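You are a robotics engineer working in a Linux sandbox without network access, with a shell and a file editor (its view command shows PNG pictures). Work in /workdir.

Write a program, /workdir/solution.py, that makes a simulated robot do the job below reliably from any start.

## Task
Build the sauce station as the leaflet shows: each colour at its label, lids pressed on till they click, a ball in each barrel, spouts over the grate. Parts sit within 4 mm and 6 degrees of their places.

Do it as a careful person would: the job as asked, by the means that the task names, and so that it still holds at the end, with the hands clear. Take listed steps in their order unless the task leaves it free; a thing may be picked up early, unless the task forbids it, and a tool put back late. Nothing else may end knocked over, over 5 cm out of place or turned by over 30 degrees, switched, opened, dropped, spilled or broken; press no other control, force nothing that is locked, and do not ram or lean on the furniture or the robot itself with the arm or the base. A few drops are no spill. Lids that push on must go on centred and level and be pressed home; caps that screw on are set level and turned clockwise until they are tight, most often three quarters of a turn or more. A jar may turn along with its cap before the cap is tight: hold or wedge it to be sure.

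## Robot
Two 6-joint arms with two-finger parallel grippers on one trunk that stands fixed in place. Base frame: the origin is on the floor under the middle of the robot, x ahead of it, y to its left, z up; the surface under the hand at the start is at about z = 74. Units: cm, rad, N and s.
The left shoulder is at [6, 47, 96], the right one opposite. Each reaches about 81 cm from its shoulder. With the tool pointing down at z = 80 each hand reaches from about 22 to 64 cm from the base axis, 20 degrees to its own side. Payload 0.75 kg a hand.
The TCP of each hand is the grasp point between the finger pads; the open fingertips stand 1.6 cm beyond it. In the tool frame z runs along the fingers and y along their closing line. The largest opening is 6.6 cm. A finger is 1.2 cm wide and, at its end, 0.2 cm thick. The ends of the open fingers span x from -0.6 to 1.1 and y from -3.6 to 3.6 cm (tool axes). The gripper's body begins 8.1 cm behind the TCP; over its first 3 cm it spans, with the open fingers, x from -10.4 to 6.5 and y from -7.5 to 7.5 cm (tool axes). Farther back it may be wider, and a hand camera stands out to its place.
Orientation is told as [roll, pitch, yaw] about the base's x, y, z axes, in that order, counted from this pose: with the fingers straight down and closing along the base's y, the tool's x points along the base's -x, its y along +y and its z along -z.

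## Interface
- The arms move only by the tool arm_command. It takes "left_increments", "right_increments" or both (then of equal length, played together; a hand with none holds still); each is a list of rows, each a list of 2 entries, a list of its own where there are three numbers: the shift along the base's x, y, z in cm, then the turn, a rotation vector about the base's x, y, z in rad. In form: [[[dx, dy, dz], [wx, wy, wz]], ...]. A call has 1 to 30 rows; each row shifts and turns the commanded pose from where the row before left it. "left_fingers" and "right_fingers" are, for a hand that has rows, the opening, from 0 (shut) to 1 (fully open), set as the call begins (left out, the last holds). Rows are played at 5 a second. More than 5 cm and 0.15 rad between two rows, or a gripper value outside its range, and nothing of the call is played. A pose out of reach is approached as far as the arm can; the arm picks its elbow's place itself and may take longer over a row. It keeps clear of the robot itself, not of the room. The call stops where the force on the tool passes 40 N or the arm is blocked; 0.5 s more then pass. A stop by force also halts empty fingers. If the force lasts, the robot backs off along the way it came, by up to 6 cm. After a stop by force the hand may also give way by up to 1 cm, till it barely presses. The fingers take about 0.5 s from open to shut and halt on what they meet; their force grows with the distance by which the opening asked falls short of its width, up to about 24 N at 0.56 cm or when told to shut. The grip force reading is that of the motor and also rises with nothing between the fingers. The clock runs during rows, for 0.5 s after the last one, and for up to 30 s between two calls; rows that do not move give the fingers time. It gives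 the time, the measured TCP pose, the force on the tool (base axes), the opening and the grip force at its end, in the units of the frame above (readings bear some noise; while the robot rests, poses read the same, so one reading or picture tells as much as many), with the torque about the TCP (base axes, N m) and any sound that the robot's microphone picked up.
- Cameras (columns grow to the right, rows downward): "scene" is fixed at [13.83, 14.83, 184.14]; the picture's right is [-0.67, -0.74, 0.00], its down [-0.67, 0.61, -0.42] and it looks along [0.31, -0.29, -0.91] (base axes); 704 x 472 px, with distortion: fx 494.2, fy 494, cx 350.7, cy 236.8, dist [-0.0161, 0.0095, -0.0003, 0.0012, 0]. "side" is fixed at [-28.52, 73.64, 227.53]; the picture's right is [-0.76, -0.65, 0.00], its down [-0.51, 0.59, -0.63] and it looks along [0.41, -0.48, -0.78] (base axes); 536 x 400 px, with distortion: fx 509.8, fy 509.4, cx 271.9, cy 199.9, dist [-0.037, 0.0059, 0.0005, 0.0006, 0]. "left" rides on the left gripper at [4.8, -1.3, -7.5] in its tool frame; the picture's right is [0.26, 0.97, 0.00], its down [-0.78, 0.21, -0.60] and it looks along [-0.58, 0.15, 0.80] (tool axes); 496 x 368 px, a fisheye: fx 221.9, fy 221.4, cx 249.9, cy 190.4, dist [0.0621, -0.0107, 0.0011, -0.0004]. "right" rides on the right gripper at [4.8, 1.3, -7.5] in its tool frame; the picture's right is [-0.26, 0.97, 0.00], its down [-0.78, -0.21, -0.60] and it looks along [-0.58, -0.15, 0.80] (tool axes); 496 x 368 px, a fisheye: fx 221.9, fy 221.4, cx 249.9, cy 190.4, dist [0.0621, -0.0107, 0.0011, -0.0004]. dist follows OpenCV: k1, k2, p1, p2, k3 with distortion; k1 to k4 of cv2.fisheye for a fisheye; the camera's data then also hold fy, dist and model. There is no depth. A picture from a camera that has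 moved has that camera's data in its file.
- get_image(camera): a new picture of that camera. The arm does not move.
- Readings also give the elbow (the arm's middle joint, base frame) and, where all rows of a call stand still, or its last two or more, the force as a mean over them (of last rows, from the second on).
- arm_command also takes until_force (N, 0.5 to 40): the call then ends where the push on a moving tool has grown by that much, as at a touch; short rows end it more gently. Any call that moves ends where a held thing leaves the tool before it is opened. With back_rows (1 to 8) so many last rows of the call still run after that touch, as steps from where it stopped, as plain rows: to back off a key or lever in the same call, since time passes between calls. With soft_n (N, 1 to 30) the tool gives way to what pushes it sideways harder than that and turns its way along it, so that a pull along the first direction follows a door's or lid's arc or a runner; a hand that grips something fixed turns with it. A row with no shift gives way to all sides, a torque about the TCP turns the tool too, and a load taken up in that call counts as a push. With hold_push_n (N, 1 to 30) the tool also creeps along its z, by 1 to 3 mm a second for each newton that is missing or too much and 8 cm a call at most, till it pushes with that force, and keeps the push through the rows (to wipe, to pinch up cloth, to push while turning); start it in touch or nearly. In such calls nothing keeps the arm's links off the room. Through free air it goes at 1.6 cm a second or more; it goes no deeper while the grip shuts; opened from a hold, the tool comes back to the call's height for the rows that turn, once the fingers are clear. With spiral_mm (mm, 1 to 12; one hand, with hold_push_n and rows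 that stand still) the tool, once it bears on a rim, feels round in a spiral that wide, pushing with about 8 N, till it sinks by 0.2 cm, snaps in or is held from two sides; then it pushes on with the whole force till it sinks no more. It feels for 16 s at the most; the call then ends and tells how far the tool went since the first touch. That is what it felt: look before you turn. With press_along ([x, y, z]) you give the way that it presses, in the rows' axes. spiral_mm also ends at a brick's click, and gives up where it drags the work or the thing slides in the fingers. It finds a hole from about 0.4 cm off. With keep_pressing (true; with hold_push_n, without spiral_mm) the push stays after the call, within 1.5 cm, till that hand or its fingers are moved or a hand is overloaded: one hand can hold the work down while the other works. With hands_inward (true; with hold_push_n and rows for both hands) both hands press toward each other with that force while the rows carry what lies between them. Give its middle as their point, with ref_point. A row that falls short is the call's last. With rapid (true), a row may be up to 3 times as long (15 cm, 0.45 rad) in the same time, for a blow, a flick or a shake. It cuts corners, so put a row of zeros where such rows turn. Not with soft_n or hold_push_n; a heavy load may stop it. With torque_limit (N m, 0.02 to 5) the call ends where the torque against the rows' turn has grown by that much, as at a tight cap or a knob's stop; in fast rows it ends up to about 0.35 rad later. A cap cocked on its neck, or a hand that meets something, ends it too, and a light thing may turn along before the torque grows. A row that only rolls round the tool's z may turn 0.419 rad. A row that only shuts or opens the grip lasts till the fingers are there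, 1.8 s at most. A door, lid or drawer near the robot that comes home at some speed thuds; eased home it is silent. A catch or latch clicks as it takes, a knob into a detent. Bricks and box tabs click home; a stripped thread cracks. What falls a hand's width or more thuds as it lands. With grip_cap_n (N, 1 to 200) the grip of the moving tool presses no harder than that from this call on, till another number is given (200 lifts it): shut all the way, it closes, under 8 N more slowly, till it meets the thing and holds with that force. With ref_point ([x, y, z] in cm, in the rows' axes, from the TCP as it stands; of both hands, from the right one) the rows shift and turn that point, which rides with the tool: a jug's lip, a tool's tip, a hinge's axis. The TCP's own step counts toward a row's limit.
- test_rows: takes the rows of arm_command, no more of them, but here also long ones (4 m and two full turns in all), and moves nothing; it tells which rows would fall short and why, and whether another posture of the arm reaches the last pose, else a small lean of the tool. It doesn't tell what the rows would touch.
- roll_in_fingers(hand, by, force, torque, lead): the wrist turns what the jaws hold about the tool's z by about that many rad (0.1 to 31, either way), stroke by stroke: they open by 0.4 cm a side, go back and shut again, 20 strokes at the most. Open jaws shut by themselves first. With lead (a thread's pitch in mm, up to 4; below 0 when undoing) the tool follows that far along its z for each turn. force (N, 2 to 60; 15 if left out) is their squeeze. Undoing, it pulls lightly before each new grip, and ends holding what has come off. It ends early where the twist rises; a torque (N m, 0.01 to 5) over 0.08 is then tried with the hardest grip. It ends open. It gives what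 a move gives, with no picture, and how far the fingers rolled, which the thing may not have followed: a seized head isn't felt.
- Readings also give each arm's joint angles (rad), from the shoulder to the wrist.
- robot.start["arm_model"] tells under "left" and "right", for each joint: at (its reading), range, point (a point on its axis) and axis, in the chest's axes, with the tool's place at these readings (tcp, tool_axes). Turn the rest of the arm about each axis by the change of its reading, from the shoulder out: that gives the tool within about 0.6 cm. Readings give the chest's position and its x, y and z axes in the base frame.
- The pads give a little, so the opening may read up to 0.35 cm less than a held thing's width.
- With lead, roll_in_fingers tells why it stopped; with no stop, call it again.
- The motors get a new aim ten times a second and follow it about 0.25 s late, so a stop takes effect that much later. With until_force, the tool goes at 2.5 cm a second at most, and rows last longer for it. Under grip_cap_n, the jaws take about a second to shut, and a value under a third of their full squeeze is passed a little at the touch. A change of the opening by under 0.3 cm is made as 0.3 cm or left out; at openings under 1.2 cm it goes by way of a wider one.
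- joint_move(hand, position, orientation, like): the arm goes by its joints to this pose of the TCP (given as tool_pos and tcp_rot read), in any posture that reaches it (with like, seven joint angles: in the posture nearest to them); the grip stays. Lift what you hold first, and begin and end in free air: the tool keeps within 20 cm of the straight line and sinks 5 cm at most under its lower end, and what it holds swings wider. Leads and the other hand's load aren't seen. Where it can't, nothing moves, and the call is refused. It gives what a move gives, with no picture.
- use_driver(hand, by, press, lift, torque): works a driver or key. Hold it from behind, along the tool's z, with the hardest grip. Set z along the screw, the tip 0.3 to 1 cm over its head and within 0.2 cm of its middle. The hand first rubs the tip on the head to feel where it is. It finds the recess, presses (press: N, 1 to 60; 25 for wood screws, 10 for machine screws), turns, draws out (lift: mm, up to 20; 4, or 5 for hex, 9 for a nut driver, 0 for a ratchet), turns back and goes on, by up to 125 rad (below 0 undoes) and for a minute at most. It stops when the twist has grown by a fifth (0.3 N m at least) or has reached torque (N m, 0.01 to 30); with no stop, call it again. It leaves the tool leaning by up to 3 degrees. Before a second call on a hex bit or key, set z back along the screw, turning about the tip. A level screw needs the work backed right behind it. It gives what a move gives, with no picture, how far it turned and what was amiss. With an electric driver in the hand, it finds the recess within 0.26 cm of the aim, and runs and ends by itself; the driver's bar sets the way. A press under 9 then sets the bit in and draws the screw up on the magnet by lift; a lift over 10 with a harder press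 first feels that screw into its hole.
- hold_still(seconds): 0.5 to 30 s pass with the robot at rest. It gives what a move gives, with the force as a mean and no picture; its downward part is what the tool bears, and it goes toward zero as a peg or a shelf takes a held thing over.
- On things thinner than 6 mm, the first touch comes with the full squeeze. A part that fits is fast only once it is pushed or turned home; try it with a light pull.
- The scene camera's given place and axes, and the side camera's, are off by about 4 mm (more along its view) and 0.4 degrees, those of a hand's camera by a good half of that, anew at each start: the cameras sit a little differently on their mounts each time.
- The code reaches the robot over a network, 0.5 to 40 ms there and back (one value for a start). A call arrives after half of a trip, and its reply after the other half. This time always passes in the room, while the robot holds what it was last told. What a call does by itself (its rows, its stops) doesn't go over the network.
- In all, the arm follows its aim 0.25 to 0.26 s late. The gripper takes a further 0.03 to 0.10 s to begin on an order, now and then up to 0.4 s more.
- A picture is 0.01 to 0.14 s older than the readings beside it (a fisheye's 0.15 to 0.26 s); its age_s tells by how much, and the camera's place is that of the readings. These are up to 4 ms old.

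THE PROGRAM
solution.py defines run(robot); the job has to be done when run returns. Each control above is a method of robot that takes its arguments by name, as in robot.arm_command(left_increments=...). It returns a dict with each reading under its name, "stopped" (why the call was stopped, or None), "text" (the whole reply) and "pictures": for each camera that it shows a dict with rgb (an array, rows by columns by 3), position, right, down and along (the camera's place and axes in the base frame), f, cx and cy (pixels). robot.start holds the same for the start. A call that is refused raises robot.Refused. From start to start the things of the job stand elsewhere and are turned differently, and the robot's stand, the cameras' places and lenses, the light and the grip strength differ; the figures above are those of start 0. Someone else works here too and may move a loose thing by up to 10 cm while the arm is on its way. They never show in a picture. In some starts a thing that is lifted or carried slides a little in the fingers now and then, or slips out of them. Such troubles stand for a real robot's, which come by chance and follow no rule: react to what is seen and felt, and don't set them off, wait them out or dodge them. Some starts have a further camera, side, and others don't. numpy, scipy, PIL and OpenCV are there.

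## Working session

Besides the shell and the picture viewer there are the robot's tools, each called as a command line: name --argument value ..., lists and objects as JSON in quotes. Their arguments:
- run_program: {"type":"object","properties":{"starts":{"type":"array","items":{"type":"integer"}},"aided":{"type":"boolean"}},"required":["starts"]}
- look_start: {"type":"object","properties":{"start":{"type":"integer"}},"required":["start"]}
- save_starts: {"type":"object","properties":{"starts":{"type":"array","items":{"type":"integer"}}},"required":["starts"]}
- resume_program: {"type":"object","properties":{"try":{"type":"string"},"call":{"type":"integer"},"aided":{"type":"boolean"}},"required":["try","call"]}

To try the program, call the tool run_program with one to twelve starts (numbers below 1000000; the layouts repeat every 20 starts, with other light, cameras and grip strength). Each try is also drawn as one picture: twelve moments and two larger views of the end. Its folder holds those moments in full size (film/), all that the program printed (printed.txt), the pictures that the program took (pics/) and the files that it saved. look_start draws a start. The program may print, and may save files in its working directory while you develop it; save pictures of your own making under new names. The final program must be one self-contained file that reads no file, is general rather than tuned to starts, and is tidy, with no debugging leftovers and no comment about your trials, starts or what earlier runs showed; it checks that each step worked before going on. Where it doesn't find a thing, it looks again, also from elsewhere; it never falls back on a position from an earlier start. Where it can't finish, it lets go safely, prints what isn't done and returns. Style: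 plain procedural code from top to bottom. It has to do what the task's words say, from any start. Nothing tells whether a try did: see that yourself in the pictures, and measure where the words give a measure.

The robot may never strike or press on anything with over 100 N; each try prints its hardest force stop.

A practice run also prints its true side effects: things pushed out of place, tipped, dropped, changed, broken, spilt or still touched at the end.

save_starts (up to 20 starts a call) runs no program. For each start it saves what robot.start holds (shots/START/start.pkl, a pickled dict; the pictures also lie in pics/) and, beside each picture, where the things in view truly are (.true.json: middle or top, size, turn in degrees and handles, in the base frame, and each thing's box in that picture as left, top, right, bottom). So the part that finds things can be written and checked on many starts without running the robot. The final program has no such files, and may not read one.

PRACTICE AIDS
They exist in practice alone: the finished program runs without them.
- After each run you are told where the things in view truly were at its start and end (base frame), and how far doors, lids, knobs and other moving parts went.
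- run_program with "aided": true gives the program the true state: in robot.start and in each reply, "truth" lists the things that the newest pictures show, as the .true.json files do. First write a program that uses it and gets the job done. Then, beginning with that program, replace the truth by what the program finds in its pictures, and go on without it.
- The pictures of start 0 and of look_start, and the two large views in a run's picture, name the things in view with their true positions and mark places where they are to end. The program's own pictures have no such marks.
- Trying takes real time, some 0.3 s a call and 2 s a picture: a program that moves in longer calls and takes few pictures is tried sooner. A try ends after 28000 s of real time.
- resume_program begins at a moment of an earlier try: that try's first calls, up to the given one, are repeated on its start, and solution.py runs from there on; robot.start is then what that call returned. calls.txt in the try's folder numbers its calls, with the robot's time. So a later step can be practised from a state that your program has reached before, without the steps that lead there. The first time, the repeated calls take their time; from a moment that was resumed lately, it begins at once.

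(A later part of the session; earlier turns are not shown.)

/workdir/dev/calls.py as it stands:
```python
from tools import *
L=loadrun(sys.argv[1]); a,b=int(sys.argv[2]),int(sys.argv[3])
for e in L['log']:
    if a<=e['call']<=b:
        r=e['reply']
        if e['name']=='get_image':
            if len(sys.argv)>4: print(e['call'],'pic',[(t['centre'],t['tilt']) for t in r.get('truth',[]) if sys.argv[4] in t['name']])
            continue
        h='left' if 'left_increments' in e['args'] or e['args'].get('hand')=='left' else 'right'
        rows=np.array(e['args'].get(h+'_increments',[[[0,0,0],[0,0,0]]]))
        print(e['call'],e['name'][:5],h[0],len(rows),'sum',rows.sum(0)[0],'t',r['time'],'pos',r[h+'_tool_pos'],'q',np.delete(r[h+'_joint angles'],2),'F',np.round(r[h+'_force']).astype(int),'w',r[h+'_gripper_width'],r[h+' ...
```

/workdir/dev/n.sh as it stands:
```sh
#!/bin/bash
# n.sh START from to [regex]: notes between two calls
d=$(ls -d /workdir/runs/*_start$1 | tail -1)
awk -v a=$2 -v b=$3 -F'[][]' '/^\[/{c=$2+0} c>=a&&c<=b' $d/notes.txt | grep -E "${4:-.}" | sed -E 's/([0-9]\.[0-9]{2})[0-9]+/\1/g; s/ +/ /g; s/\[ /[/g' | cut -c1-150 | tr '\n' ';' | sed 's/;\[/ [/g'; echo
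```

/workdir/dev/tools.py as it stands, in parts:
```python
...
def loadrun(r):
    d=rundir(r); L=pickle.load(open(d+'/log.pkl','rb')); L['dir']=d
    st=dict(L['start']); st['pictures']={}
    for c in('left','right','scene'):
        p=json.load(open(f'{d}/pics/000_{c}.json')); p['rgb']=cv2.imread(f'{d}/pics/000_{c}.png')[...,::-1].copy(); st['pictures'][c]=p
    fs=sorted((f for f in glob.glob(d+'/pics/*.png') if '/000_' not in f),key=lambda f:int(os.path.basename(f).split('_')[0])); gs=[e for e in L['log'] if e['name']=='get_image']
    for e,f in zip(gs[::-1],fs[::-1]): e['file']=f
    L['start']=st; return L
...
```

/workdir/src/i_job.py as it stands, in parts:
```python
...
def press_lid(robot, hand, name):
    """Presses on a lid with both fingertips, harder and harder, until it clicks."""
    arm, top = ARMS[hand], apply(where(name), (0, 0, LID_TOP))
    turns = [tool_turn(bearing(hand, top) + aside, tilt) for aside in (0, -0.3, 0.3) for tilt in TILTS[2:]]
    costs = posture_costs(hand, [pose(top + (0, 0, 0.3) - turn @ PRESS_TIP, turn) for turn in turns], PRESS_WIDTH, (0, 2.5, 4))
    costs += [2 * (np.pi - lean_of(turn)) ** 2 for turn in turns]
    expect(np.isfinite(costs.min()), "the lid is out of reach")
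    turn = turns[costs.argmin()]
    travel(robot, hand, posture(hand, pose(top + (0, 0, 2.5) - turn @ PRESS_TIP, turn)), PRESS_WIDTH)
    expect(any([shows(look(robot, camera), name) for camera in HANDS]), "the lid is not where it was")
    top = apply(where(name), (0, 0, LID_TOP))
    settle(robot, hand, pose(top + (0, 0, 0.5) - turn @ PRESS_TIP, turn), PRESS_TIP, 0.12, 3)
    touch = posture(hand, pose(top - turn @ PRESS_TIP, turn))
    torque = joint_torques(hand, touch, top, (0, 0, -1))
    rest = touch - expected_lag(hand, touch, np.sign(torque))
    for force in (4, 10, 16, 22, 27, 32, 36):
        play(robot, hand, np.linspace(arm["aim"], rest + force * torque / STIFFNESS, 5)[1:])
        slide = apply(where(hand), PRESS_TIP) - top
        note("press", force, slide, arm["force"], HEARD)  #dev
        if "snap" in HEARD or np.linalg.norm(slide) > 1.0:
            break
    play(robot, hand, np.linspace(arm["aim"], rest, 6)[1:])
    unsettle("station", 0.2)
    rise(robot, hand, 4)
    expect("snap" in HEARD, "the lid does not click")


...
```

run_program --starts '[78,60,67,74]' --aided true

```text
start 78: the program ran to its end; ended at 359 s after 216 calls; force stops 0; side effects: pumps lid2 is still touched; picture: runs/010_start78/film.png
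truly, at the start (base frame, cm): sauce station middle [45.2, -7.6, 77.3], turned 12.0 degrees; brown sauce jar middle [48.8, 12.5, 79.4], turned -90.0 degrees; pump barrel middle [38.5, -30.1, 80.4], turned -95.0 degrees; valve ball middle [29.8, 28.2, 75.2], turned -90.0 degrees; pump spring middle [31.0, -30.0, 76.6], turned -95.0 degrees; brown plunger middle [48.0, -44.1, 79.1], turned -95.0 degrees; yellow sauce jar middle [48.8, 29.9, 79.4], turned -90.0 degrees; pump barrel middle [38.0, -36.7, 80.4], turned -95.0 degrees; valve ball middle [29.8, 21.2, 75.2], turned -90.0 degrees; pump spring middle [30.5, -36.4, 76.6], turned -95.0 degrees; yellow plunger middle [49.1, -30.9, 79.1], turned -95.0 degrees; red sauce jar middle [48.8, 21.2, 79.4], turned -90.0 degrees; pump barrel middle [37.5, -43.3, 80.4], turned -95.0 degrees; valve ball middle [29.8, 14.2, 75.2], turned -90.0 degrees; pump spring middle [30.0, -42.8, 76.6], turned -95.0 degrees; red plunger middle [48.6, -37.5, 79.1], turned -95.0 degrees
truly, at the end (base frame, cm): sauce station middle [42.7, -3.9, 77.3], turned -5.0 degrees; brown sauce jar middle [34.4, 0.1, 80.2], turned -110.0 degrees; pump barrel middle [38.5, -29.7, 80.4], turned -92.0 degrees; valve ball middle [29.8, 28.2, 75.2], turned -90.0 degrees; pump spring middle [31.0, -29.5, 76.6], turned -94.0 degrees; brown plunger middle [48.1, -43.4, 79.0], turned -97.0 degrees; yellow sauce jar middle [43.1, -0.8, 80.2], turned -126.0 degrees; pump barrel middle [38.0, -36.3, 80.4], turned -93.0 degrees; valve ball middle [29.8, 21.2, 75.2], turned -90.0 degrees; pump spring middle [30.5, -35.9, 76.6], turned -94.0 degrees; yellow plunger middle [49.0, -30.4, 79.0], turned -95.0 degrees; red sauce jar middle [51.6, -1.6, 80.2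], turned -65.0 degrees; pump barrel middle [37.5, -42.8, 80.4], turned -95.0 degrees; valve ball middle [29.8, 14.2, 75.2], turned -90.0 degrees; pump spring middle [30.0, -42.4, 76.6], turned -94.0 degrees; red plunger middle [48.6, -36.8, 79.0], turned -99.0 degrees
(x, list) else str(x) for x in a)
  File "solution.py", line 1754, in <genexpr>
    s = " ".join(np.array2string(np.asarray(x), precision=2, suppress_small=True, max_line_width=200) if isinstance(x, (np.ndarray, np.floating, float)) else str([None if y is None else round(float(y), 2) for y in x]) if isinstance(x, list) else str(x) for x in a)
                                                                                                                                                                                                ~~~~~^^^
ValueError: could not convert string to float: 'snap'

calls 216 real 223 cpu 42

start 60: the program ran to its end; ended at 563 s after 304 calls; force stops 0; side effects: pumps lid2 is still touched; picture: runs/010_start60/film.png
truly, at the start (base frame, cm): sauce station middle [50.4, -8.9, 77.3], turned -95.0 degrees; brown sauce jar middle [59.7, 12.4, 79.4], turned -93.0 degrees; pump barrel middle [44.5, -30.9, 80.4], turned -87.0 degrees; valve ball middle [41.5, 29.1, 75.2], turned -93.0 degrees; pump spring middle [37.0, -31.8, 76.6], turned -87.0 degrees; brown plunger middle [55.8, -43.6, 79.1], turned -87.0 degrees; yellow sauce jar middle [60.6, 29.8, 79.4], turned -93.0 degrees; pump barrel middle [44.8, -37.5, 80.4], turned -87.0 degrees; valve ball middle [41.2, 22.1, 75.2], turned -93.0 degrees; pump spring middle [37.4, -38.2, 76.6], turned -87.0 degrees; yellow plunger middle [55.1, -30.4, 79.1], turned -87.0 degrees; red sauce jar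 middle [60.1, 21.1, 79.4], turned -93.0 degrees; pump barrel middle [45.1, -44.1, 80.4], turned -87.0 degrees; valve ball middle [40.8, 15.1, 75.2], turned -93.0 degrees; pump spring middle [37.7, -44.5, 76.6], turned -87.0 degrees; red plunger middle [55.4, -37.0, 79.1], turned -87.0 degrees
truly, at the end (base frame, cm): sauce station middle [39.8, -6.8, 77.3], turned -88.0 degrees; brown sauce jar middle [42.7, 1.8, 80.2], turned -108.0 degrees; pump barrel middle [44.5, -30.5, 80.4], turned -88.0 degrees; valve ball middle [41.5, 29.1, 75.2], turned -93.0 degrees; pump spring middle [37.0, -31.3, 76.6], turned -87.0 degrees; brown plunger middle [55.7, -43.0, 79.0], turned -88.0 degrees; yellow sauce jar middle [42.9, -6.7, 80.2], turned -148.0 degrees; pump barrel middle [44.8, -37.1, 80.4], turned -88.0 degrees; valve ball middle [41.2, 22.1, 75.2], turned -93.0 degrees; pump spring middle [37.4, -37.7, 76.6], turned -87.0 degrees; yellow plunger middle [55.1, -29.9, 79.0], turned -87.0 degrees; red sauce jar middle [43.1, -15.3, 80.2], turned -143.0 degrees; pump barrel middle [45.2, -43.7, 80.4], turned -88.0 degrees; valve ball middle [40.8, 15.1, 75.2], turned -93.0 degrees; pump spring middle [37.7, -44.0, 76.6], turned -87.0 degrees; red plunger middle [55.4, -36.5, 79.0], turned -87.0 degrees
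mishap 143 jar 1 the jar is not where it was
mishap 159 jar 1 stopped in row 7 (left hand): the held thing left the tool; the commanded pose is now the 
(x, list) else str(x) for x in a)
  File "solution.py", line 1754, in <genexpr>
    s = " ".join(np.array2string(np.asarray(x), precision=2, suppress_small=True, max_line_width=200) if isinstance(x, (np.ndarray, np.floating, float)) else str([None if y is None else round(float(y), 2) for y in x]) if isinstance(x, list) else str(x) for x in a)
                                                                                                                                                                                                ~~~~~^^^
ValueError: could not convert string to float: 'snap'

calls 304 real 314 cpu 56

start 67: the program ran to its end; ended at 928 s after 558 calls; force stops 10, the hardest at 43 N; side effects: none; picture: runs/010_start67/film.png
truly, at the start (base frame, cm): sauce station middle [50.2, -3.7, 77.3], turned 139.0 degrees; brown sauce jar middle [53.8, 17.5, 79.4], turned -90.0 degrees; pump barrel middle [46.1, -24.9, 80.4], turned -90.0 degrees; valve ball middle [34.8, 33.2, 75.2], turned -90.0 degrees; pump spring middle [38.6, -25.4, 76.6], turned -90.0 degrees; brown plunger middle [56.8, -38.0, 79.1], turned -90.0 degrees; yellow sauce jar middle [53.8, 34.9, 79.4], turned -90.0 degrees; pump barrel middle [46.1, -31.5, 80.4], turned -90.0 degrees; valve ball middle [34.8, 26.2, 75.2], turned -90.0 degrees; pump spring middle [38.6, -31.8, 76.6], turned -90.0 degrees; yellow plunger middle [56.7, -24.8, 79.1], turned -90.0 degrees; red sauce jar middle [53.8, 26.2, 79.4], turned -90.0 degrees; pump barrel middle [46.1, -38.1, 80.4], turned -90.0 degrees; valve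 ball middle [34.8, 19.2, 75.2], turned -90.0 degrees; pump spring middle [38.6, -38.2, 76.6], turned -90.0 degrees; red plunger middle [56.8, -31.4, 79.1], turned -90.0 degrees
truly, at the end (base frame, cm): sauce station middle [40.0, -1.8, 77.3], turned -85.0 degrees; brown sauce jar middle [43.9, -10.1, 80.2], turned -128.0 degrees; pump barrel middle [46.1, -24.9, 80.4], turned -90.0 degrees; valve ball middle [34.9, 33.2, 75.2], turned -90.0 degrees; pump spring middle [38.6, -25.4, 76.6], turned -90.0 degrees; brown plunger middle [56.8, -38.1, 79.1], turned -90.0 degrees; yellow sauce jar middle [43.1, -1.6, 80.2], turned -126.0 degrees; pump barrel middle [46.1, -31.5, 80.4], turned -90.0 degrees; valve ball middle [34.9, 26.2, 75.2], turned -91.0 degrees; pump spring middle [38.6, -31.8, 76.6], turned -90.0 degrees; yellow plunger middle [56.7, -24.8, 79.1], turned -90.0 degrees; red sauce jar middle [42.2, 7.0, 80.2], turned -124.0 degrees; pump barrel middle [46.2, -38.1, 80.4], turned -90.0 degrees; valve ball middle [34.9, 19.2, 75.2], turned -90.0 degrees; pump spring middle [38.7, -38.2, 76.6], turned -90.0 degrees; red plunger middle [56.8, -31.5, 79.1], turned -90.0 degrees
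mishap 288 jar 1 stopped in row 1 (left hand): the force on the tool passed its limit at 40 N (the readings
mishap 292 jar 1 the jar is not where it was
mishap 327 jar 1 the jar does not go in
mishap 481 lid 0 stopped in row 4 (left hand): the force on the tool passed its limit at 40 N (the readings
mishap 494 lid 0 stopped in row 2 (left hand): the force on the tool passed its limit at 40 N (the readings
mishap 505 lid 0 stopped in row 6 (left hand): the force on the tool passed its limit at 40 N (the readings
mishap 518 lid 0 stopped in row 2 (left hand): the force on the tool passed its limit at 43 N (the readings
mishap 532 lid 0 stopped in row 3 (left hand): the force on the tool passed its limit at 40 N (the readings
mishap 544 lid 0 stopped in row 4 (left hand): the force on the tool passed its limit at 40 N (the readings
mishap 555 lid 0 stopped in row 6 (left hand): the force on the tool passed its limit at 40 N (the readings
Not done: stopped in row 6 (left hand): the force on the tool passed its limit at 40 N (the readings are from after the stop); the commanded pose is now the measured one
calls 558 real 505 cpu 89

start 74: the program ran to its end; ended at 497 s after 293 calls; force stops 1, the hardest at 40 N; side effects: pumps lid2 is still touched; picture: runs/010_start74/film.png
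truly, at the start (base frame, cm): sauce station middle [49.7, -3.6, 77.3], turned 37.0 degrees; brown sauce jar middle [53.8, 17.5, 79.4], turned -90.0 degrees; pump barrel middle [39.7, -26.1, 80.4], turned -92.0 degrees; valve ball middle [34.8, 33.2, 75.2], turned -90.0 degrees; pump spring middle [32.2, -26.4, 76.6], turned -92.0 degrees; brown plunger middle [50.0, -39.6, 79.1], turned -92.0 degrees; yellow sauce jar middle [53.8, 34.9, 79.4], turned -90.0 degrees; pump barrel middle [39.5, -32.7, 80.4], turned -92.0 degrees; valve ball middle [34.8, 26.2, 75.2], turned -90.0 degrees; pump spring middle [32.0, -32.8, 76.6], turned -92.0 degrees; yellow plunger middle [50.4, -26.4, 79.1], turned -92.0 degrees; red sauce jar middle [53.8, 26.2, 79.4], turned -90.0 degrees; pump barrel middle [39.3, -39.3, 80.4], turned -92.0 degrees; valve ball middle [34.8, 19.2, 75.2], turned -90.0 degrees; pump spring middle [31.8, -39.2, 76.6], turned -92.0 degrees; red plunger middle [50.2, -33.0, 79.1], turned -92.0 degrees
truly, at the end (base frame, cm): sauce station middle [43.4, -2.7, 77.3], turned 0.0 degrees; brown sauce jar middle [34.9, 0.5, 80.2], turned -121.0 degrees; pump barrel middle [39.8, -25.6, 80.4], turned -93.0 degrees; valve ball middle [34.8, 33.2, 75.2], turned -90.0 degrees; pump spring middle [32.3, -25.9, 76.6], turned -92.0 degrees; brown plunger middle [50.0, -39.1, 79.0], turned -92.0 degrees; yellow sauce jar middle [43.4, 0.3, 80.2], turned -130.0 degrees; pump barrel middle [39.5, -32.2, 80.4], turned -93.0 degrees; valve ball middle [34.8, 26.2, 75.2], turned -90.0 degrees; pump spring middle [32.1, -32.2, 76.6], turned -92.0 degrees; yellow plunger middle [50.4, -25.9, 79.0], turned -91.0 degrees; red sauce jar middle [52.2, 0.3, 80.2],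 turned -70.0 degrees; pump barrel middle [39.4, -38.8, 80.4], turned -92.0 degrees; valve ball middle [34.8, 19.2, 75.2], turned -90.0 degrees; pump spring middle [31.9, -38.6, 76.6], turned -92.0 degrees; red plunger middle [50.2, -32.5, 79.0], turned -93.0 degrees
mishap 73 grate the grate has turned
mishap 77 grate the grate has turned
mishap 81 grate the grate has turned
mishap 85 grate the grate has turned
(x, list) else str(x) for x in a)
  File "solution.py", line 1754, in <genexpr>
    s = " ".join(np.array2string(np.asarray(x), precision=2, suppress_small=True, max_line_width=200) if isinstance(x, (np.ndarray, np.floating, float)) else str([None if y is None else round(float(y), 2) for y in x]) if isinstance(x, list) else str(x) for x in a)
                                                                                                                                                                                                ~~~~~^^^
ValueError: could not convert string to float: 'snap'

calls 293 real 291 cpu 55
```

```bash
cd /workdir && sed -i 's/arm\["force"\], HEARD)/arm["force"], " ".join(HEARD))/' src/i_job.py && for s in 78 60 74; do echo "== $s"; dev/n.sh $s 0 999 'press|lowered|placed|MISHAP|dragged|station|slid|astray' ; done
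```

```text
== 78
[6] search station scene camera [0.73 0.73 0.73 0.73] [45.26 -7.56 74. ] [20] station 0.71 (44.9-7.3j) 12.71 [34] dragged right 0 (-2.2+6.7j) 10. [-1.35 6.35 0.12] (43-3.4j) -3.47 [36] station 0.72 (42.6-3.5j) -5.05 [36] slid 0. [62] lowered 0.34 [0.22 0.19 0.23] 16.72 0.65 [67] placed grate [0.74, 0.66] [0.1 -0.2 0.15] 0.9 -0.98 [89] lowered 1.2 [-0. -0.34 0.03] 1.72 0.56 [91] lowered 5.36 [-0.22 -0.34 0.15] 2.01 0.67 [96] placed jar 1 [0.79, 0.66] [0.01 0.06 -0.02] 0.27 -59.89 [126] lowered 1.2 [-0.18 -0.15 0.3 ] 1.17 0.63 [128] lowered 5.36 [-0.23 -0.18 0.15] 1.48 0.59 [133] placed jar 0 [0.71, 0.71] [0.04 -0.03 -0.02] 0.41 -119.83 [141] astray left {'jar 2': 0.23} 0.4 [143] astray right {'jar 2': 0.32} 0.08 [171] lowered 1.2 [-0.02 -0.28 0.2 ] 2.12 0.61 [173] lowered 5.36 [0.03 -0.25 0.15] 1.01 0.69 [178] placed jar 2 [0.64, 0.62] [-0.02 0.03 -0.01] 0.1 -99.94 [206] lowered 0.6 [0.07 -0.06 0.17] 0.88 0.57 [211] placed lid 0 [0.64, 0.66] [-0. 0. 0.21] 0.25 39.71; press_lid(robot, hand, name); File "solution.py", line 1646, in press_lid; note("press", force, slide, arm["force"], HEARD) #dev; s = " ".join(np.array2string(np.asarray(x), precision=2, suppress_small=True, max_line_width=200) if isinstance(x, (np.ndarray, np.floating, float)) ; s = " ".join(np.array2string(np.asarray(x), precision=2, suppress_small=True, max_line_width=200) if isinstance(x, (np.ndarray, np.floating, float)) ;
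== 60
[6] search station scene camera [0.76 0.76 0.76 0.58] [51.41 -8.94 74. ] [20] station 0.72 (50.5-8.9j) -95.7 [32] MISHAP stopped in row 5 (right hand): the arm was blocked (hand on something outside); the commanded pose is now the measured one [35] astray right {'station': 0.04} 0. [35] search station right camera [0.74 0.74 0.74 0.52] [45.34 -8.48 74.1 ] [35] station 0.74 (45.4-8.5j) -94.3 [48] dragged right 1 (-4.8+1.5j) 10. [-3.92 1.05 0.78] (41.5-7.5j) -93.92 [50] station 0.73 (41.7-7.9j) -93.68 [64] dragged left 0 (-2.4+1.8j) 15. [-2.21 1.31 1.09] (40.4-6.9j) -87.74 [66] station 0.75 (40.7-7.2j) -89.01 [80] dragged right 1 (-1.6+1.2j) 10. [-0.36 0.38 0.37] (40.3-6.8j) -88.93 [82] station 0.72 (40.4-7.1j) -89.05 [94] dragged right 1 (-1.6+1.2j) 10. [-0.21 0.31 0.29] (40.2-6.8j) -88.83 [96] station 0.74 (40.3-7.1j) -88.97 [108] dragged right 1 (-1.6+1.2j) 10. [-0.57 0.49 0.47] (39.7-6.6j) -88.66 [110] station 0.74 (39.8-6.9j) -88.75 [110] slid 3.49 [135] lowered 0.34 [0.07 0.02 -0.16] 16.55 0.7 [140] placed grate [0.83, 0.79] [-0.03 -0.14 0.17] 0.73 -179.91 [143] MISHAP jar 1 the jar is not where it was [159] MISHAP jar 1 stopped in row 7 (left hand): the held thing left the tool; the commanded pose is now the measured one [187] lowered 1.2 [-0.07 -0.01 -0.05] 0.35 0.66 [189] lowered 5.36 [-0.15 -0.28 -0.06] 3.35 0.73 [194] placed jar 1 [0.83, 0.67] [0.08 0.02 -0.03] 0.02 40.18 [222] lowered 1.2 [0.01 -0.08 0.04] 0.78 0.65 [224] lowered 5.36 [-0.13 -0.08 -0. ] 1.84 0.69 [229] placed jar 0 [0.83, 0.71] [-0.04 -0.01 -0.07] 0.07 -60.02 [252] lowered 1.2 [0.08 0.09 -0.05] 0.31 0.58 [254] lowered 5.36 [0.16 -0.18 -0.06] 1.08 0.68 [259] placed jar 2 [0.8, 0.65] [0.02 0.09 -0.05] 0.36 -20.11 [272] astray right {'lid 0': 0.31} 0.05 [293] lowered 0.6 [0.05 -0.02 0.21] 0.14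 0.52 [298] placed lid 0 [0.69, 0.61] [-0.05 -0.03 0.24] 0.19 -0.28 [303] press 4 [0.08 0.08 0.07] [3.4 -7.2 9.7] []; press_lid(robot, hand, name); File "solution.py", line 1646, in press_lid; note("press", force, slide, arm["force"], HEARD) #dev; s = " ".join(np.array2string(np.asarray(x), precision=2, suppress_small=True, max_line_width=200) if isinstance(x, (np.ndarray, np.floating, float)) ; s = " ".join(np.array2string(np.asarray(x), precision=2, suppress_small=True, max_line_width=200) if isinstance(x, (np.ndarray, np.floating, float)) ;
== 74
[6] search station scene camera [0.8 0.8 0.8 0.8] [50.25 -3.82 74. ] [20] station 0.74 (50-3.5j) 37.79 [36] dragged right 0 (-5.9+8.1j) 10. [-4.97 7.57 0.18] (45.5+0.6j) 15.57 [38] station 0.67 (45.1+0.1j) 14.06 [51] MISHAP stopped in row 5 (left hand): the force on the tool passed its limit at 40 N (the readings are from after the stop); the commanded pose is [54] astray left {'station': 0.03} 0. [54] search station left camera [0.61 0.61 0.61 0.42] [45.24 -3.39 73.88] [54] station 0.62 (45.2-3.4j) 1.17 [68] dragged right 0 (-2.4+1.8j) 10. [-1.05 1.1 0.45] (44-2.7j) -0.99 [70] station 0.72 (44.1-2.7j) -0.48 [70] slid 0.45 [73] MISHAP grate the grate has turned [77] MISHAP grate the grate has turned [81] MISHAP grate the grate has turned [85] MISHAP grate the grate has turned [123] lowered 0.34 [-0.03 0.04 0.02] 16.3 0.65 [128] placed grate [0.7, 0.79] [0.09 -0.12 0.1 ] 0.33 -0.04 [162] lowered 1.2 [-0.17 -0.14 0.13] 1.54 0.55 [164] lowered 5.36 [-0.09 -0.36 0.05] 2.29 0.63 [169] placed jar 1 [0.72, 0.65] [0.09 0.02 -0.04] 0.28 -69.44 [183] astray right {'jar 0': 0.36} 0.06 [204] lowered 1.2 [0.01 0.03 0.05] 0.17 0.66 [206] lowered 5.36 [-0. -0.06 -0.02] 0.49 0.63 [211] placed jar 0 [0.68, 0.67] [-0.08 -0.06 -0.04] 0.08 -129.78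 [251] lowered 1.2 [0.05 -0.12 0.12] 0.6 0.56 [253] lowered 5.36 [0.04 -0.24 0.06] 0.98 0.56 [258] placed jar 2 [0.56, 0.58] [-0. 0. -0.05] 0.3 -119.92 [283] lowered 0.6 [0.04 -0.05 0.22] 0.58 0.52 [288] placed lid 0 [0.66, 0.64] [-0. -0.02 0.15] 0.22 -159.93; press_lid(robot, hand, name); File "solution.py", line 1646, in press_lid; note("press", force, slide, arm["force"], HEARD) #dev; s = " ".join(np.array2string(np.asarray(x), precision=2, suppress_small=True, max_line_width=200) if isinstance(x, (np.ndarray, np.floating, float)) ; s = " ".join(np.array2string(np.asarray(x), precision=2, suppress_small=True, max_line_width=200) if isinstance(x, (np.ndarray, np.floating, float)) ;
```

```bash
cd /workdir && dev/n.sh 67 0 600 'press|lowered|placed|MISHAP|dragged|\] station|slid|astray|STOP|plan|tight' | sed 's/the readings are from after the stop); the commanded[^[]*//g; s/the force on the tool passed its limit//g'
```

```text
[20] station 0.71 (50.2-3.4j) 139.65 [35] dragged right 2 (-4.3-13.3j) 10. [-2.91 -9.7 0.8 ] (47.9-9.2j) 165.03 [37] astray right {'station': 0.16} 0. [37] station 0.73 (46.4-8.8j) 168.4 [47] STOPPED stopped in row 4 (right hand):  at 40 N ([48] MISHAP stopped in row 4 (right hand):  at 40 N ([51] astray right {'station': 0.05} -0. [51] station 0.71 (46.2-6.2j) 177.64 [65] dragged right 2 (2.2-6.7j) 10. [2.29 -6.59 0.51] (47.3-10.3j) -165.03 [67] station 0.72 (46.3-10.7j) -163.6 [81] dragged right 0 7j 30. [0.63 6.58 0.42] (47.1-6.6j) -148.08 [83] station 0.71 (47.8-6.3j) -150.18 [95] dragged right 2 (-0.6-1.9j) 10. [-0.16 -1.31 0.96] (47.4-7.4j) -147.99 [97] station 0.72 (47.5-7.1j) -148.49 [107] STOPPED stopped in row 4 (right hand): the arm was blocked (hand on something outside); the commanded pose is now the measured one [108] MISHAP stopped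 in row 4 (right hand): the arm was blocked (hand on something outside); the commanded pose is now the measured one [111] astray right {'station': 0.12} 0.31 [111] station 0.43 (46.5-7j) -146.86 [121] STOPPED stopped in row 4 (right hand):  at 40 N ([122] MISHAP stopped in row 4 (right hand):  at 40 N ([125] astray right {'station': 0.16} 0. [125] station 0.71 (45.1-6.3j) -140.68 [135] STOPPED stopped in row 3 (right hand): the arm was blocked (hand on something outside); the commanded pose is now the measured one [136] MISHAP stopped in row 3 (right hand): the arm was blocked (hand on something outside); the commanded pose is now the measured one [139] station 0.7 (44.4-6.1j) -137.97 [149] STOPPED stopped in row 4 (right hand): the arm was blocked (hand on something outside); the commanded pose is now the measured one [150] MISHAP stopped in row 4 (right hand): the arm was blocked (hand on something outside); the commanded pose is now the measured one [153] astray right {'station': 0.17} 0.19 [153] station 0.7 (43.2-5.7j) -133.02 [163] STOPPED stopped in row 5 (right hand): the arm was blocked (hand on something outside); the commanded pose is now the measured one [164] MISHAP stopped in row 5 (right hand): the arm was blocked (hand on something outside); the commanded pose is now the measured one [167] astray right {'station': 0.11} -0. [167] station 0.66 (41.8-4.9j) -126.63 [181] dragged right 2 (7+0j) 10. [7.23 -0.03 0.18] (46.3-4.5j) -109.64 [183] station 0.76 (46.5-5.2j) -108.89 [195] dragged right 1 (-1.2+1.6j) 10. [-0.27 0.79 0.06] (46.1-4.4j) -108.46 [197] station 0.75 (46.2-4.5j) -108.38 [213] dragged left 0 (-9.5+3.1j) 25. [-6.86 2.13 1.88] (41.9-3.8j) -90.21 [215] station 0.59 (42.3-3.3j) -92.23 [228] dragged left 0 (-4.8+1.5j) 10. [-4.13 1.34 1.29] (39.9-2.4j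) -81.65 [230] station 0.68 (40.1-2.1j) -83.78 [230] slid 0.05 [235] plan grate 11.55 10.05 [246] astray left {'grate': 0.25} 0.33 [246] tight route right -0.03 [1.55 1.15] {'left': 1.0} [272] lowered 0.34 [0.12 0.05 -0.13] 16.3 0.65 [277] placed grate [0.74, 0.84] [0.07 -0.15 0.14] 0.79 -179.96 [277] plan jar 1 3.76 35. [287] STOPPED stopped in row 1 (left hand):  at 40 N ([288] MISHAP jar 1 stopped in row 1 (left hand):  at 40 N ([290] plan jar 1 3.74 35. [292] MISHAP jar 1 the jar is not where it was [294] plan jar 1 3.68 35. [325] lowered 1.2 [-0.27 -0.19 -0.25] 3.04 0.66 [327] lowered 5.36 [-0.07 -0.29 0.61] 1.33 0.71 [327] MISHAP jar 1 the jar does not go in [355] lowered 1.2 [0.19 0.17 0.11] 1.27 0.54 [357] lowered 5.36 [-0.04 -0.25 0.17] 2.84 0.69 [362] placed jar 1 [0.68, 0.69] [0.01 0.05 -0.01] 0.41 20.25 [362] plan jar 0 3.07 20. [385] lowered 1.2 [-0.12 0.04 0.04] 0.07 0.64 [387] lowered 5.36 [0.02 -0.02 0.12] 0.29 0.71 [392] placed jar 0 [0.69, 0.74] [0.05 -0.01 -0.02] 0.39 -40.45 [392] plan jar 2 3.05 20. [416] lowered 1.2 [0.11 -0.07 -0.21] 0.97 0.6 [418] lowered 5.36 [0.2 -0.07 -0.03] 0.79 None [423] placed jar 2 [0.66, 0.74] [0.02 -0.02 -0.1 ] 0.28 50.1 [423] plan lid 0 7.41 35. [442] astray right {'lid 0': 0.31} 0.32 [464] lowered 0.6 [0.08 -0.09 0.07] 0.3 0.62 [469] placed lid 0 [0.69, 0.73] [0.02 -0.05 0.01] 0.2 9.65 [476] press 4 [0.01 0.27 0.22] [8.4 -12.5 11.6] [] [477] press 10 [-0.05 0.38 0.18] [0.9 2.9 14.3] [] [478] press 16 [-0.11 0.5 0.29] [3.2 -0.3 20.9] [] [479] press 22 [-0.26 0.53 0.22] [9.8 -7. 27.9] [] [480] STOPPED stopped in row 4 (left hand):  at 40 N ([481] MISHAP lid 0 stopped in row 4 (left hand):  at 40 N ([489] press 4 [-0.13 -0. 0.28] [1.1 0.1 9.8] [] [490] press 10 [-0.2 0.1 0.33] [1.1 -0.3 15.7] [] [491] press 16 [-0.26 0.28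 0.24] [6. -3.2 21.9] [] [492] press 22 [-0.29 0.41 0.3 ] [17. -20.6 29.6] [] [493] STOPPED stopped in row 2 (left hand):  at 40 N ([494] MISHAP lid 0 stopped in row 2 (left hand):  at 40 N ([501] press 4 [0.02 -0.07 0.28] [8. -11.4 12.4] [] [502] press 10 [-0.08 0.18 0.28] [2.7 -2.8 17.2] [] [503] press 16 [-0.21 0.25 0.4 ] [7.7 -5.5 21.6] [] [504] STOPPED stopped in row 6 (left hand):  at 40 N ([505] MISHAP lid 0 stopped in row 6 (left hand):  at 40 N ([512] press 4 [-0.04 -0.03 0.28] [6.9 -9.1 12.7] [] [513] press 10 [-0.18 0.21 0.25] [6.8 -9.9 16.7] [] [514] press 16 [-0.29 0.46 0.27] [-0.1 5.1 19.2] [] [515] press 22 [-0.37 0.49 0.35] [2.9 3. 23.4] [] [516] press 27 [-0.4 0.59 0.32] [10.4 -8.6 33.4] [] [517] STOPPED stopped in row 2 (left hand):  at 43 N ([518] MISHAP lid 0 stopped in row 2 (left hand):  at 43 N ([527] press 4 [-0.12 -0.05 0.16] [2.6 -2.9 10.7] [] [528] press 10 [-0.22 0.13 0.26] [3.1 -2. 16.4] [] [529] press 16 [-0.2 0.36 0.27] [6.4 -3.6 22.3] [] [530] press 22 [-0.36 0.49 0.23] [5.4 -1.5 27.8] [] [531] STOPPED stopped in row 3 (left hand):  at 40 N ([532] MISHAP lid 0 stopped in row 3 (left hand):  at 40 N ([539] press 4 [-0.04 -0.03 0.27] [7.1 -9.4 12.5] [] [540] press 10 [-0.19 0.11 0.34] [3.4 -1. 15.7] [] [541] press 16 [-0.21 0.28 0.3 ] [11.1 -14. 23.9] [] [542] press 22 [-0.29 0.37 0.31] [14. -14.9 28.5] [] [543] STOPPED stopped in row 4 (left hand):  at 40 N ([544] MISHAP lid 0 stopped in row 4 (left hand):  at 40 N ([551] press 4 [-0.08 -0.02 0.23] [3.7 -4.3 11.4] [] [552] press 10 [-0.17 0.15 0.14] [6.6 -7.5 15.7] [] [553] press 16 [-0.22 0.26 0.29] [6.9 -6.7 21. ] [] [554] STOPPED stopped in row 6 (left hand):  at 40 N ([555] MISHAP lid 0 stopped in row 6 (left hand):  at 40 N (
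```

```bash
cd /workdir && cat > dev/heard.py <<'E'
from tools import *
for r in sys.argv[1:]:
    L=loadrun(r); print(r,[(e['call'],e['reply']['heard']) for e in L['log'] if e['reply'].get('heard')])
E
./py dev/heard.py 78 60 74 67; dev/n.sh 67 430 470 'align|lowered|placed|lifted'; ./py dev/calls.py 67 452 466; dev/n.sh 67 20 140 'drag '; ./py dev/calls.py 67 38 48 station
```

```text
78 [(216, 'snap')]
60 [(304, 'snap')]
74 [(293, 'snap')]
67 []
[435] lifted lid 0 0.55 5.59 [442] align [-0.23 0.25 1.97] [1. 1.2 0.2] [0.47, 0.63] [0.67, 0.8] [447] align [-0.14 0.07 -0.08] [-0.65 -0.35 -0.18] [0.56, 0.62] [0.68, 0.78] [452] align [-0.07 -0.09 -0.07] [0.16 0.17 0.12] [0.57, 0.67] [0.72, 0.8] [457] align [-0.02 -0.11 0. ] [0.17 0.19 0.15] [0.57, 0.68] [0.73, 0.8] [462] align [-0.1 -0.03 -0.14] [-0.07 0.08 0.32] [0.57, 0.65] [0.67, 0.8] [464] lowered 0.6 [0.08 -0.09 0.07] 0.3 0.62 [469] placed lid 0 [0.69, 0.73] [0.02 -0.05 0.01] 0.2 9.65;
453 arm_c l 3 sum [-0.07  0.01 -2.43] t 784.8 pos [42.71, -11.77, 87.51] q [ 1.04  0.93  0.84 -0.13  0.72  0.09] F [-2  4  1] w 5.59 33.3  
454 arm_c l 3 sum [0. 0. 0.] t 785.9 pos [42.72, -11.78, 87.52] q [ 1.04  0.93  0.83 -0.13  0.72  0.09] F [-5  8 -1] w 5.59 32.9  
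455 arm_c l 3 sum [ 0.01 -0.02  0.04] t 787.0 pos [42.72, -11.78, 87.52] q [ 1.04  0.93  0.83 -0.13  0.72  0.09] F [-4  6  1] w 5.59 32.9  
458 arm_c l 3 sum [ 0.14 -0.27  3.23] t 789.0 pos [42.85, -11.87, 88.08] q [ 1.04  0.93  0.83 -0.13  0.72  0.1 ] F [  8 -14  -2] w 5.59 33.3  
459 arm_c l 3 sum [-0.31  0.53 -3.93] t 790.1 pos [42.67, -11.68, 87.52] q [ 1.04  0.93  0.84 -0.13  0.72  0.09] F [ 1 -3  2] w 5.59 33.4  
460 arm_c l 3 sum [ 0.15 -0.27  0.63] t 791.2 pos [42.64, -11.72, 87.4] q [ 1.04  0.93  0.84 -0.13  0.72  0.09] F [-6  8  1] w 5.59 33.0  
463 arm_c l 7 sum [-0.13  0.2  -1.91] t 793.7 pos [42.77, -11.78, 86.52] q [ 1.03  0.94  0.85 -0.13  0.68  0.09] F [ 1 -1  7] w 5.59 32.6  
465 arm_c l 4 sum [0 0 0] t 795.3 pos [42.69, -11.75, 86.14] q [ 1.03  0.95  0.86 -0.12  0.68  0.08] F [-3  5  2] w 6.58 0.1  
466 arm_c l 7 sum [ 0.2  -0.29  7.46] t 797.2 pos [42.81, -11.9, 90.16] q [ 1.03  0.91  0.79 -0.12  0.78  0.07] F [ 1 -2 -4] w 6.58 0.0  
[26] drag 1.72 [0. -0.04 0.36] [-0.68 1.84 0.53 -0.11 0.42 0.02] [9.3 17.6 -4.5] [27] drag 3.44 [-0.04 0.54 0.6 ] [-0.89 2.67 2.41 -0.1 0.33 0.03] [9.2 20.4 -1. ] [28] drag 5.17 [-0.05 0.56 0.74] [-1.02 4.79 2.91 -0.17 0.47 0.07] [7. 21.9 -0.4] [29] drag 6.89 [-0.13 0.56 0.72] [-1.29 6.84 3.68 -0.16 0.48 0.01] [5. 21.6 2.7] [30] drag 8.61 [0.14 0.47 0.72] [-1.41 9.19 3.87 -0.16 0.74 0.06] [6.2 22.8 7.4] [31] drag 10.33 [0.28 0.21 0.79] [-1.36 11.36 5.23 -0.17 0.53 0.05] [3.7 19.5 10.7] [32] drag 12.06 [0.34 0.28 0.7 ] [-1.33 13.53 5.96 -0.16 0.62 0.1 ] [6.1 23.2 12.5] [43] drag 1.72 [-0.08 -0.03 0.21] [1.73 0.87 -0.5 0.25 -0.28 -0.04] [-9.1 -20.4 5.2] [44] drag 3.44 [0.49 -0.34 0.47] [2.06 2. 0.03 0.19 -0.32 0.03] [-4.5 -22.2 11.4] [45] drag 5.17 [0.9 -0.6 0.7] [2.51 3.45 1.03 0.27 -0.32 -0. ] [-2.6 -24. 10.1] [46] drag 6.89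 [1.55 -1.58 0.73] [3.57 5.79 0.7 0.29 -0.25 0.01] [-2. -28.6 14.4] [57] drag 1.7 [0.42 -0.11 0.23] [-1.15 0.76 1.06 -0.24 0.33 -0.02] [2.3 15.6 -2.2] [58] drag 3.4 [0.15 0.14 0.53] [-1.27 2.42 1.78 -0.13 0.18 -0.03] [2.3 17.3 -1.2] [59] drag 5.1 [-0.14 0.63 0.57] [-1.57 4.22 2.4 -0.17 0.23 -0.04] [-1.6 18.3 3.2] [60] drag 6.8 [-0.02 0.18 0.57] [-1.72 6.81 1.96 -0.12 0.22 0.03] [-4.1 13.8 5.3] [61] drag 8.5 [0.2 0.07 0.56] [-1.62 9.18 1.74 -0.16 0.29 0.09] [-4.4 14. 9.2] [62] drag 8.5 [0.14 0.09 0.47] [-1.58 11.17 1.52 -0.18 0.35 0.08] [-14.5 5.2 22.7] [73] drag 1.7 [-0.4 0.06 0.14] [1.37 1.43 -2.12 0.21 -0.42 -0.06] [-16.7 -22.1 6.8] [74] drag 3.4 [0.05 -0.11 0.25] [1.42 2.63 -2.84 0.22 -0.41 -0.06] [-15.6 -24.3 9.8] [75] drag 5.1 [0.44 -0.32 0.29] [1.74 2.88 -1.8 0.12 -0.52 0.06] [-14.4 -24.6 9.3] [76] drag 6.8 [0.5 -0.4 0.37] [1.97 4.32 -2.8 0.19 -0.26 -0.01] [-11.5 -26.4 10.4] [77] drag 8.5 [0.63 -0.52 0.43] [2.31 5.28 -2.39 0.22 -0.29 0.01] [-10.5 -27.3 11.2] [78] drag 8.5 [0.66 -0.4 0.45] [2.61 5.88 -1.51 0.26 -0.25 0.03] [1.8 -20.2 17.7] [89] drag 1.17 [0.28 -0.16 -0. ] [-0.71 0.4 0.96 -0.22 0.49 -0.01] [6.2 12.4 -4.9] [90] drag 2.33 [0.42 0.27 0.68] [-0.75 2.01 2.56 -0.15 0.44 0.04] [11.1 18.5 -3.3] [91] drag 3.5 [0.5 0.56 0.92] [-0.83 4.51 4.11 -0.12 0.64 0. ] [12.7 20.7 0. ] [92] drag 3.5 [0.46 0.6 0.91] [-0.92 7.2 5.19 -0.13 0.97 0. ] [8.4 17.7 11.9] [103] drag 1.72 [-0. 0.44 0.74] [1.92 1.28 1.74 0.23 0.07 0.09] [22.7 4.7 -2.1] [104] drag 3.44 [0.73 -0.13 1.08] [2.2 4.42 0.97 0.21 0.53 0.05] [18.2 -1.5 -0.3] [105] drag 5.17 [1.87 -0.99 1.07] [3.1 5.05 4.66 0.25 0.51 0.06] [19.9 -6.3 12.9] [106] drag 6.89 [2.33 -1.89 1.14] [4.5 8.24 4.57 0.24 0.65 0.06] [30. -0.2 3.7] [117] drag 1.64 [-0.32 0.61 0.74] [1.69 2.27 0.1 0.3 0.17 0.03] [16.1 1.9 -3.3] [118] drag 3.29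 [0.66 -0.15 0.89] [2.02 3.76 1.77 0.22 0.12 0.04] [23.7 3.2 0.5] [119] drag 4.93 [1. -0.5 1.07] [2.49 7.04 0.99 0.26 0.45 0.07] [24.3 1.4 3.1] [120] drag 6.57 [2.37 -1.49 1.19] [3.69 9.16 2.67 0.34 0.65 -0.02] [31.9 1.7 16.6] [131] drag 1.7 [-0.04 0.4 0.81] [1.84 2.44 -0.03 0.31 0.27 -0.01] [22.7 5. -2.2] [132] drag 3.4 [1.21 -0.56 0.69] [2.44 2.49 3.03 0.28 0.15 0.04] [6.8 -14.9 7.9] [133] drag 5.1 [1.61 -1.15 1. ] [3.33 5.49 2.62 0.31 0.31 0.02] [20.8 -4.5 2.5] [134] drag 6.8 [2.9 -2. 1.09] [4.95 7.37 4.42 0.32 0.38 0.1 ] [26.5 -9.5 17.2];
38 arm_c l 3 sum [0.27 0.4  1.56] t 92.7 pos [30.7, 50.9, 105.95] q [-0.1  -0.45  2.02 -0.07  1.44 -0.14] F [ 1  0 -5] w 6.6 0.2  
39 arm_c r 12 sum [13.53  2.74 -5.77] t 95.7 pos [54.72, -13.95, 88.38] q [ 0.58  0.62  1.31  0.08  0.77 -0.01] F [-9 -5  1] w 6.6 0.2  
40 pic [([46.2, -8.9, 77.3], 0)]
41 arm_c r 8 sum [-0.63 -0.2  -4.78] t 98.0 pos [54.44, -14.02, 84.13] q [ 0.58  0.68  1.36  0.08  0.67 -0.01] F [0 2 4] w 0.0 24.5  
42 arm_c r 7 sum [ 0.26 -0.24 -3.94] t 99.9 pos [54.6, -14.19, 80.28] q [ 0.58  0.74  1.38  0.08  0.59 -0.  ] F [0 1 2] w 0.0 25.1  
43 arm_c r 5 sum [-1.8   4.33  0.64] t 101.5 pos [54.03, -12.48, 80.44] q [0.61 0.76 1.35 0.08 0.61 0.01] F [ -9 -20   5] w 0.0 25.0  
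44 arm_c r 5 sum [-0.55  1.67 -0.13] t 103.0 pos [54.09, -11.14, 80.69] q [ 0.62  0.77  1.31  0.08  0.62 -0.01] F [ -4 -22  11] w 0.0 24.6  
45 arm_c r 5 sum [-0.98  1.87 -0.32] t 104.5 pos [54.01, -9.82, 80.89] q [0.65 0.79 1.26 0.06 0.64 0.01] F [ -3 -24  10] w 0.0 25.0  
46 arm_c r 5 sum [-1.32  2.06 -0.46] t 106.0 pos [54.07, -9.06, 80.94] q [0.65 0.81 1.23 0.07 0.66 0.  ] F [ -2 -29  14] w 0.0 24.4  
47 arm_c r 5 sum [-1.86  2.63 -0.49] t 107.2 pos [54.23, -8.74, 80.78] q [0.66 0.83 1.2  0.07 0.68 0.  ] F [5 4 0] w 0.0 0.0 stopped in row 4 (right hand): the force on the tool passed  
48 joint r 1 sum [0 0 0] t 107.9 pos [54.31, -8.65, 80.82] q [0.66 0.83 1.2  0.07 0.68 0.01] F [6 3 0] w 0.0 0.1  
```

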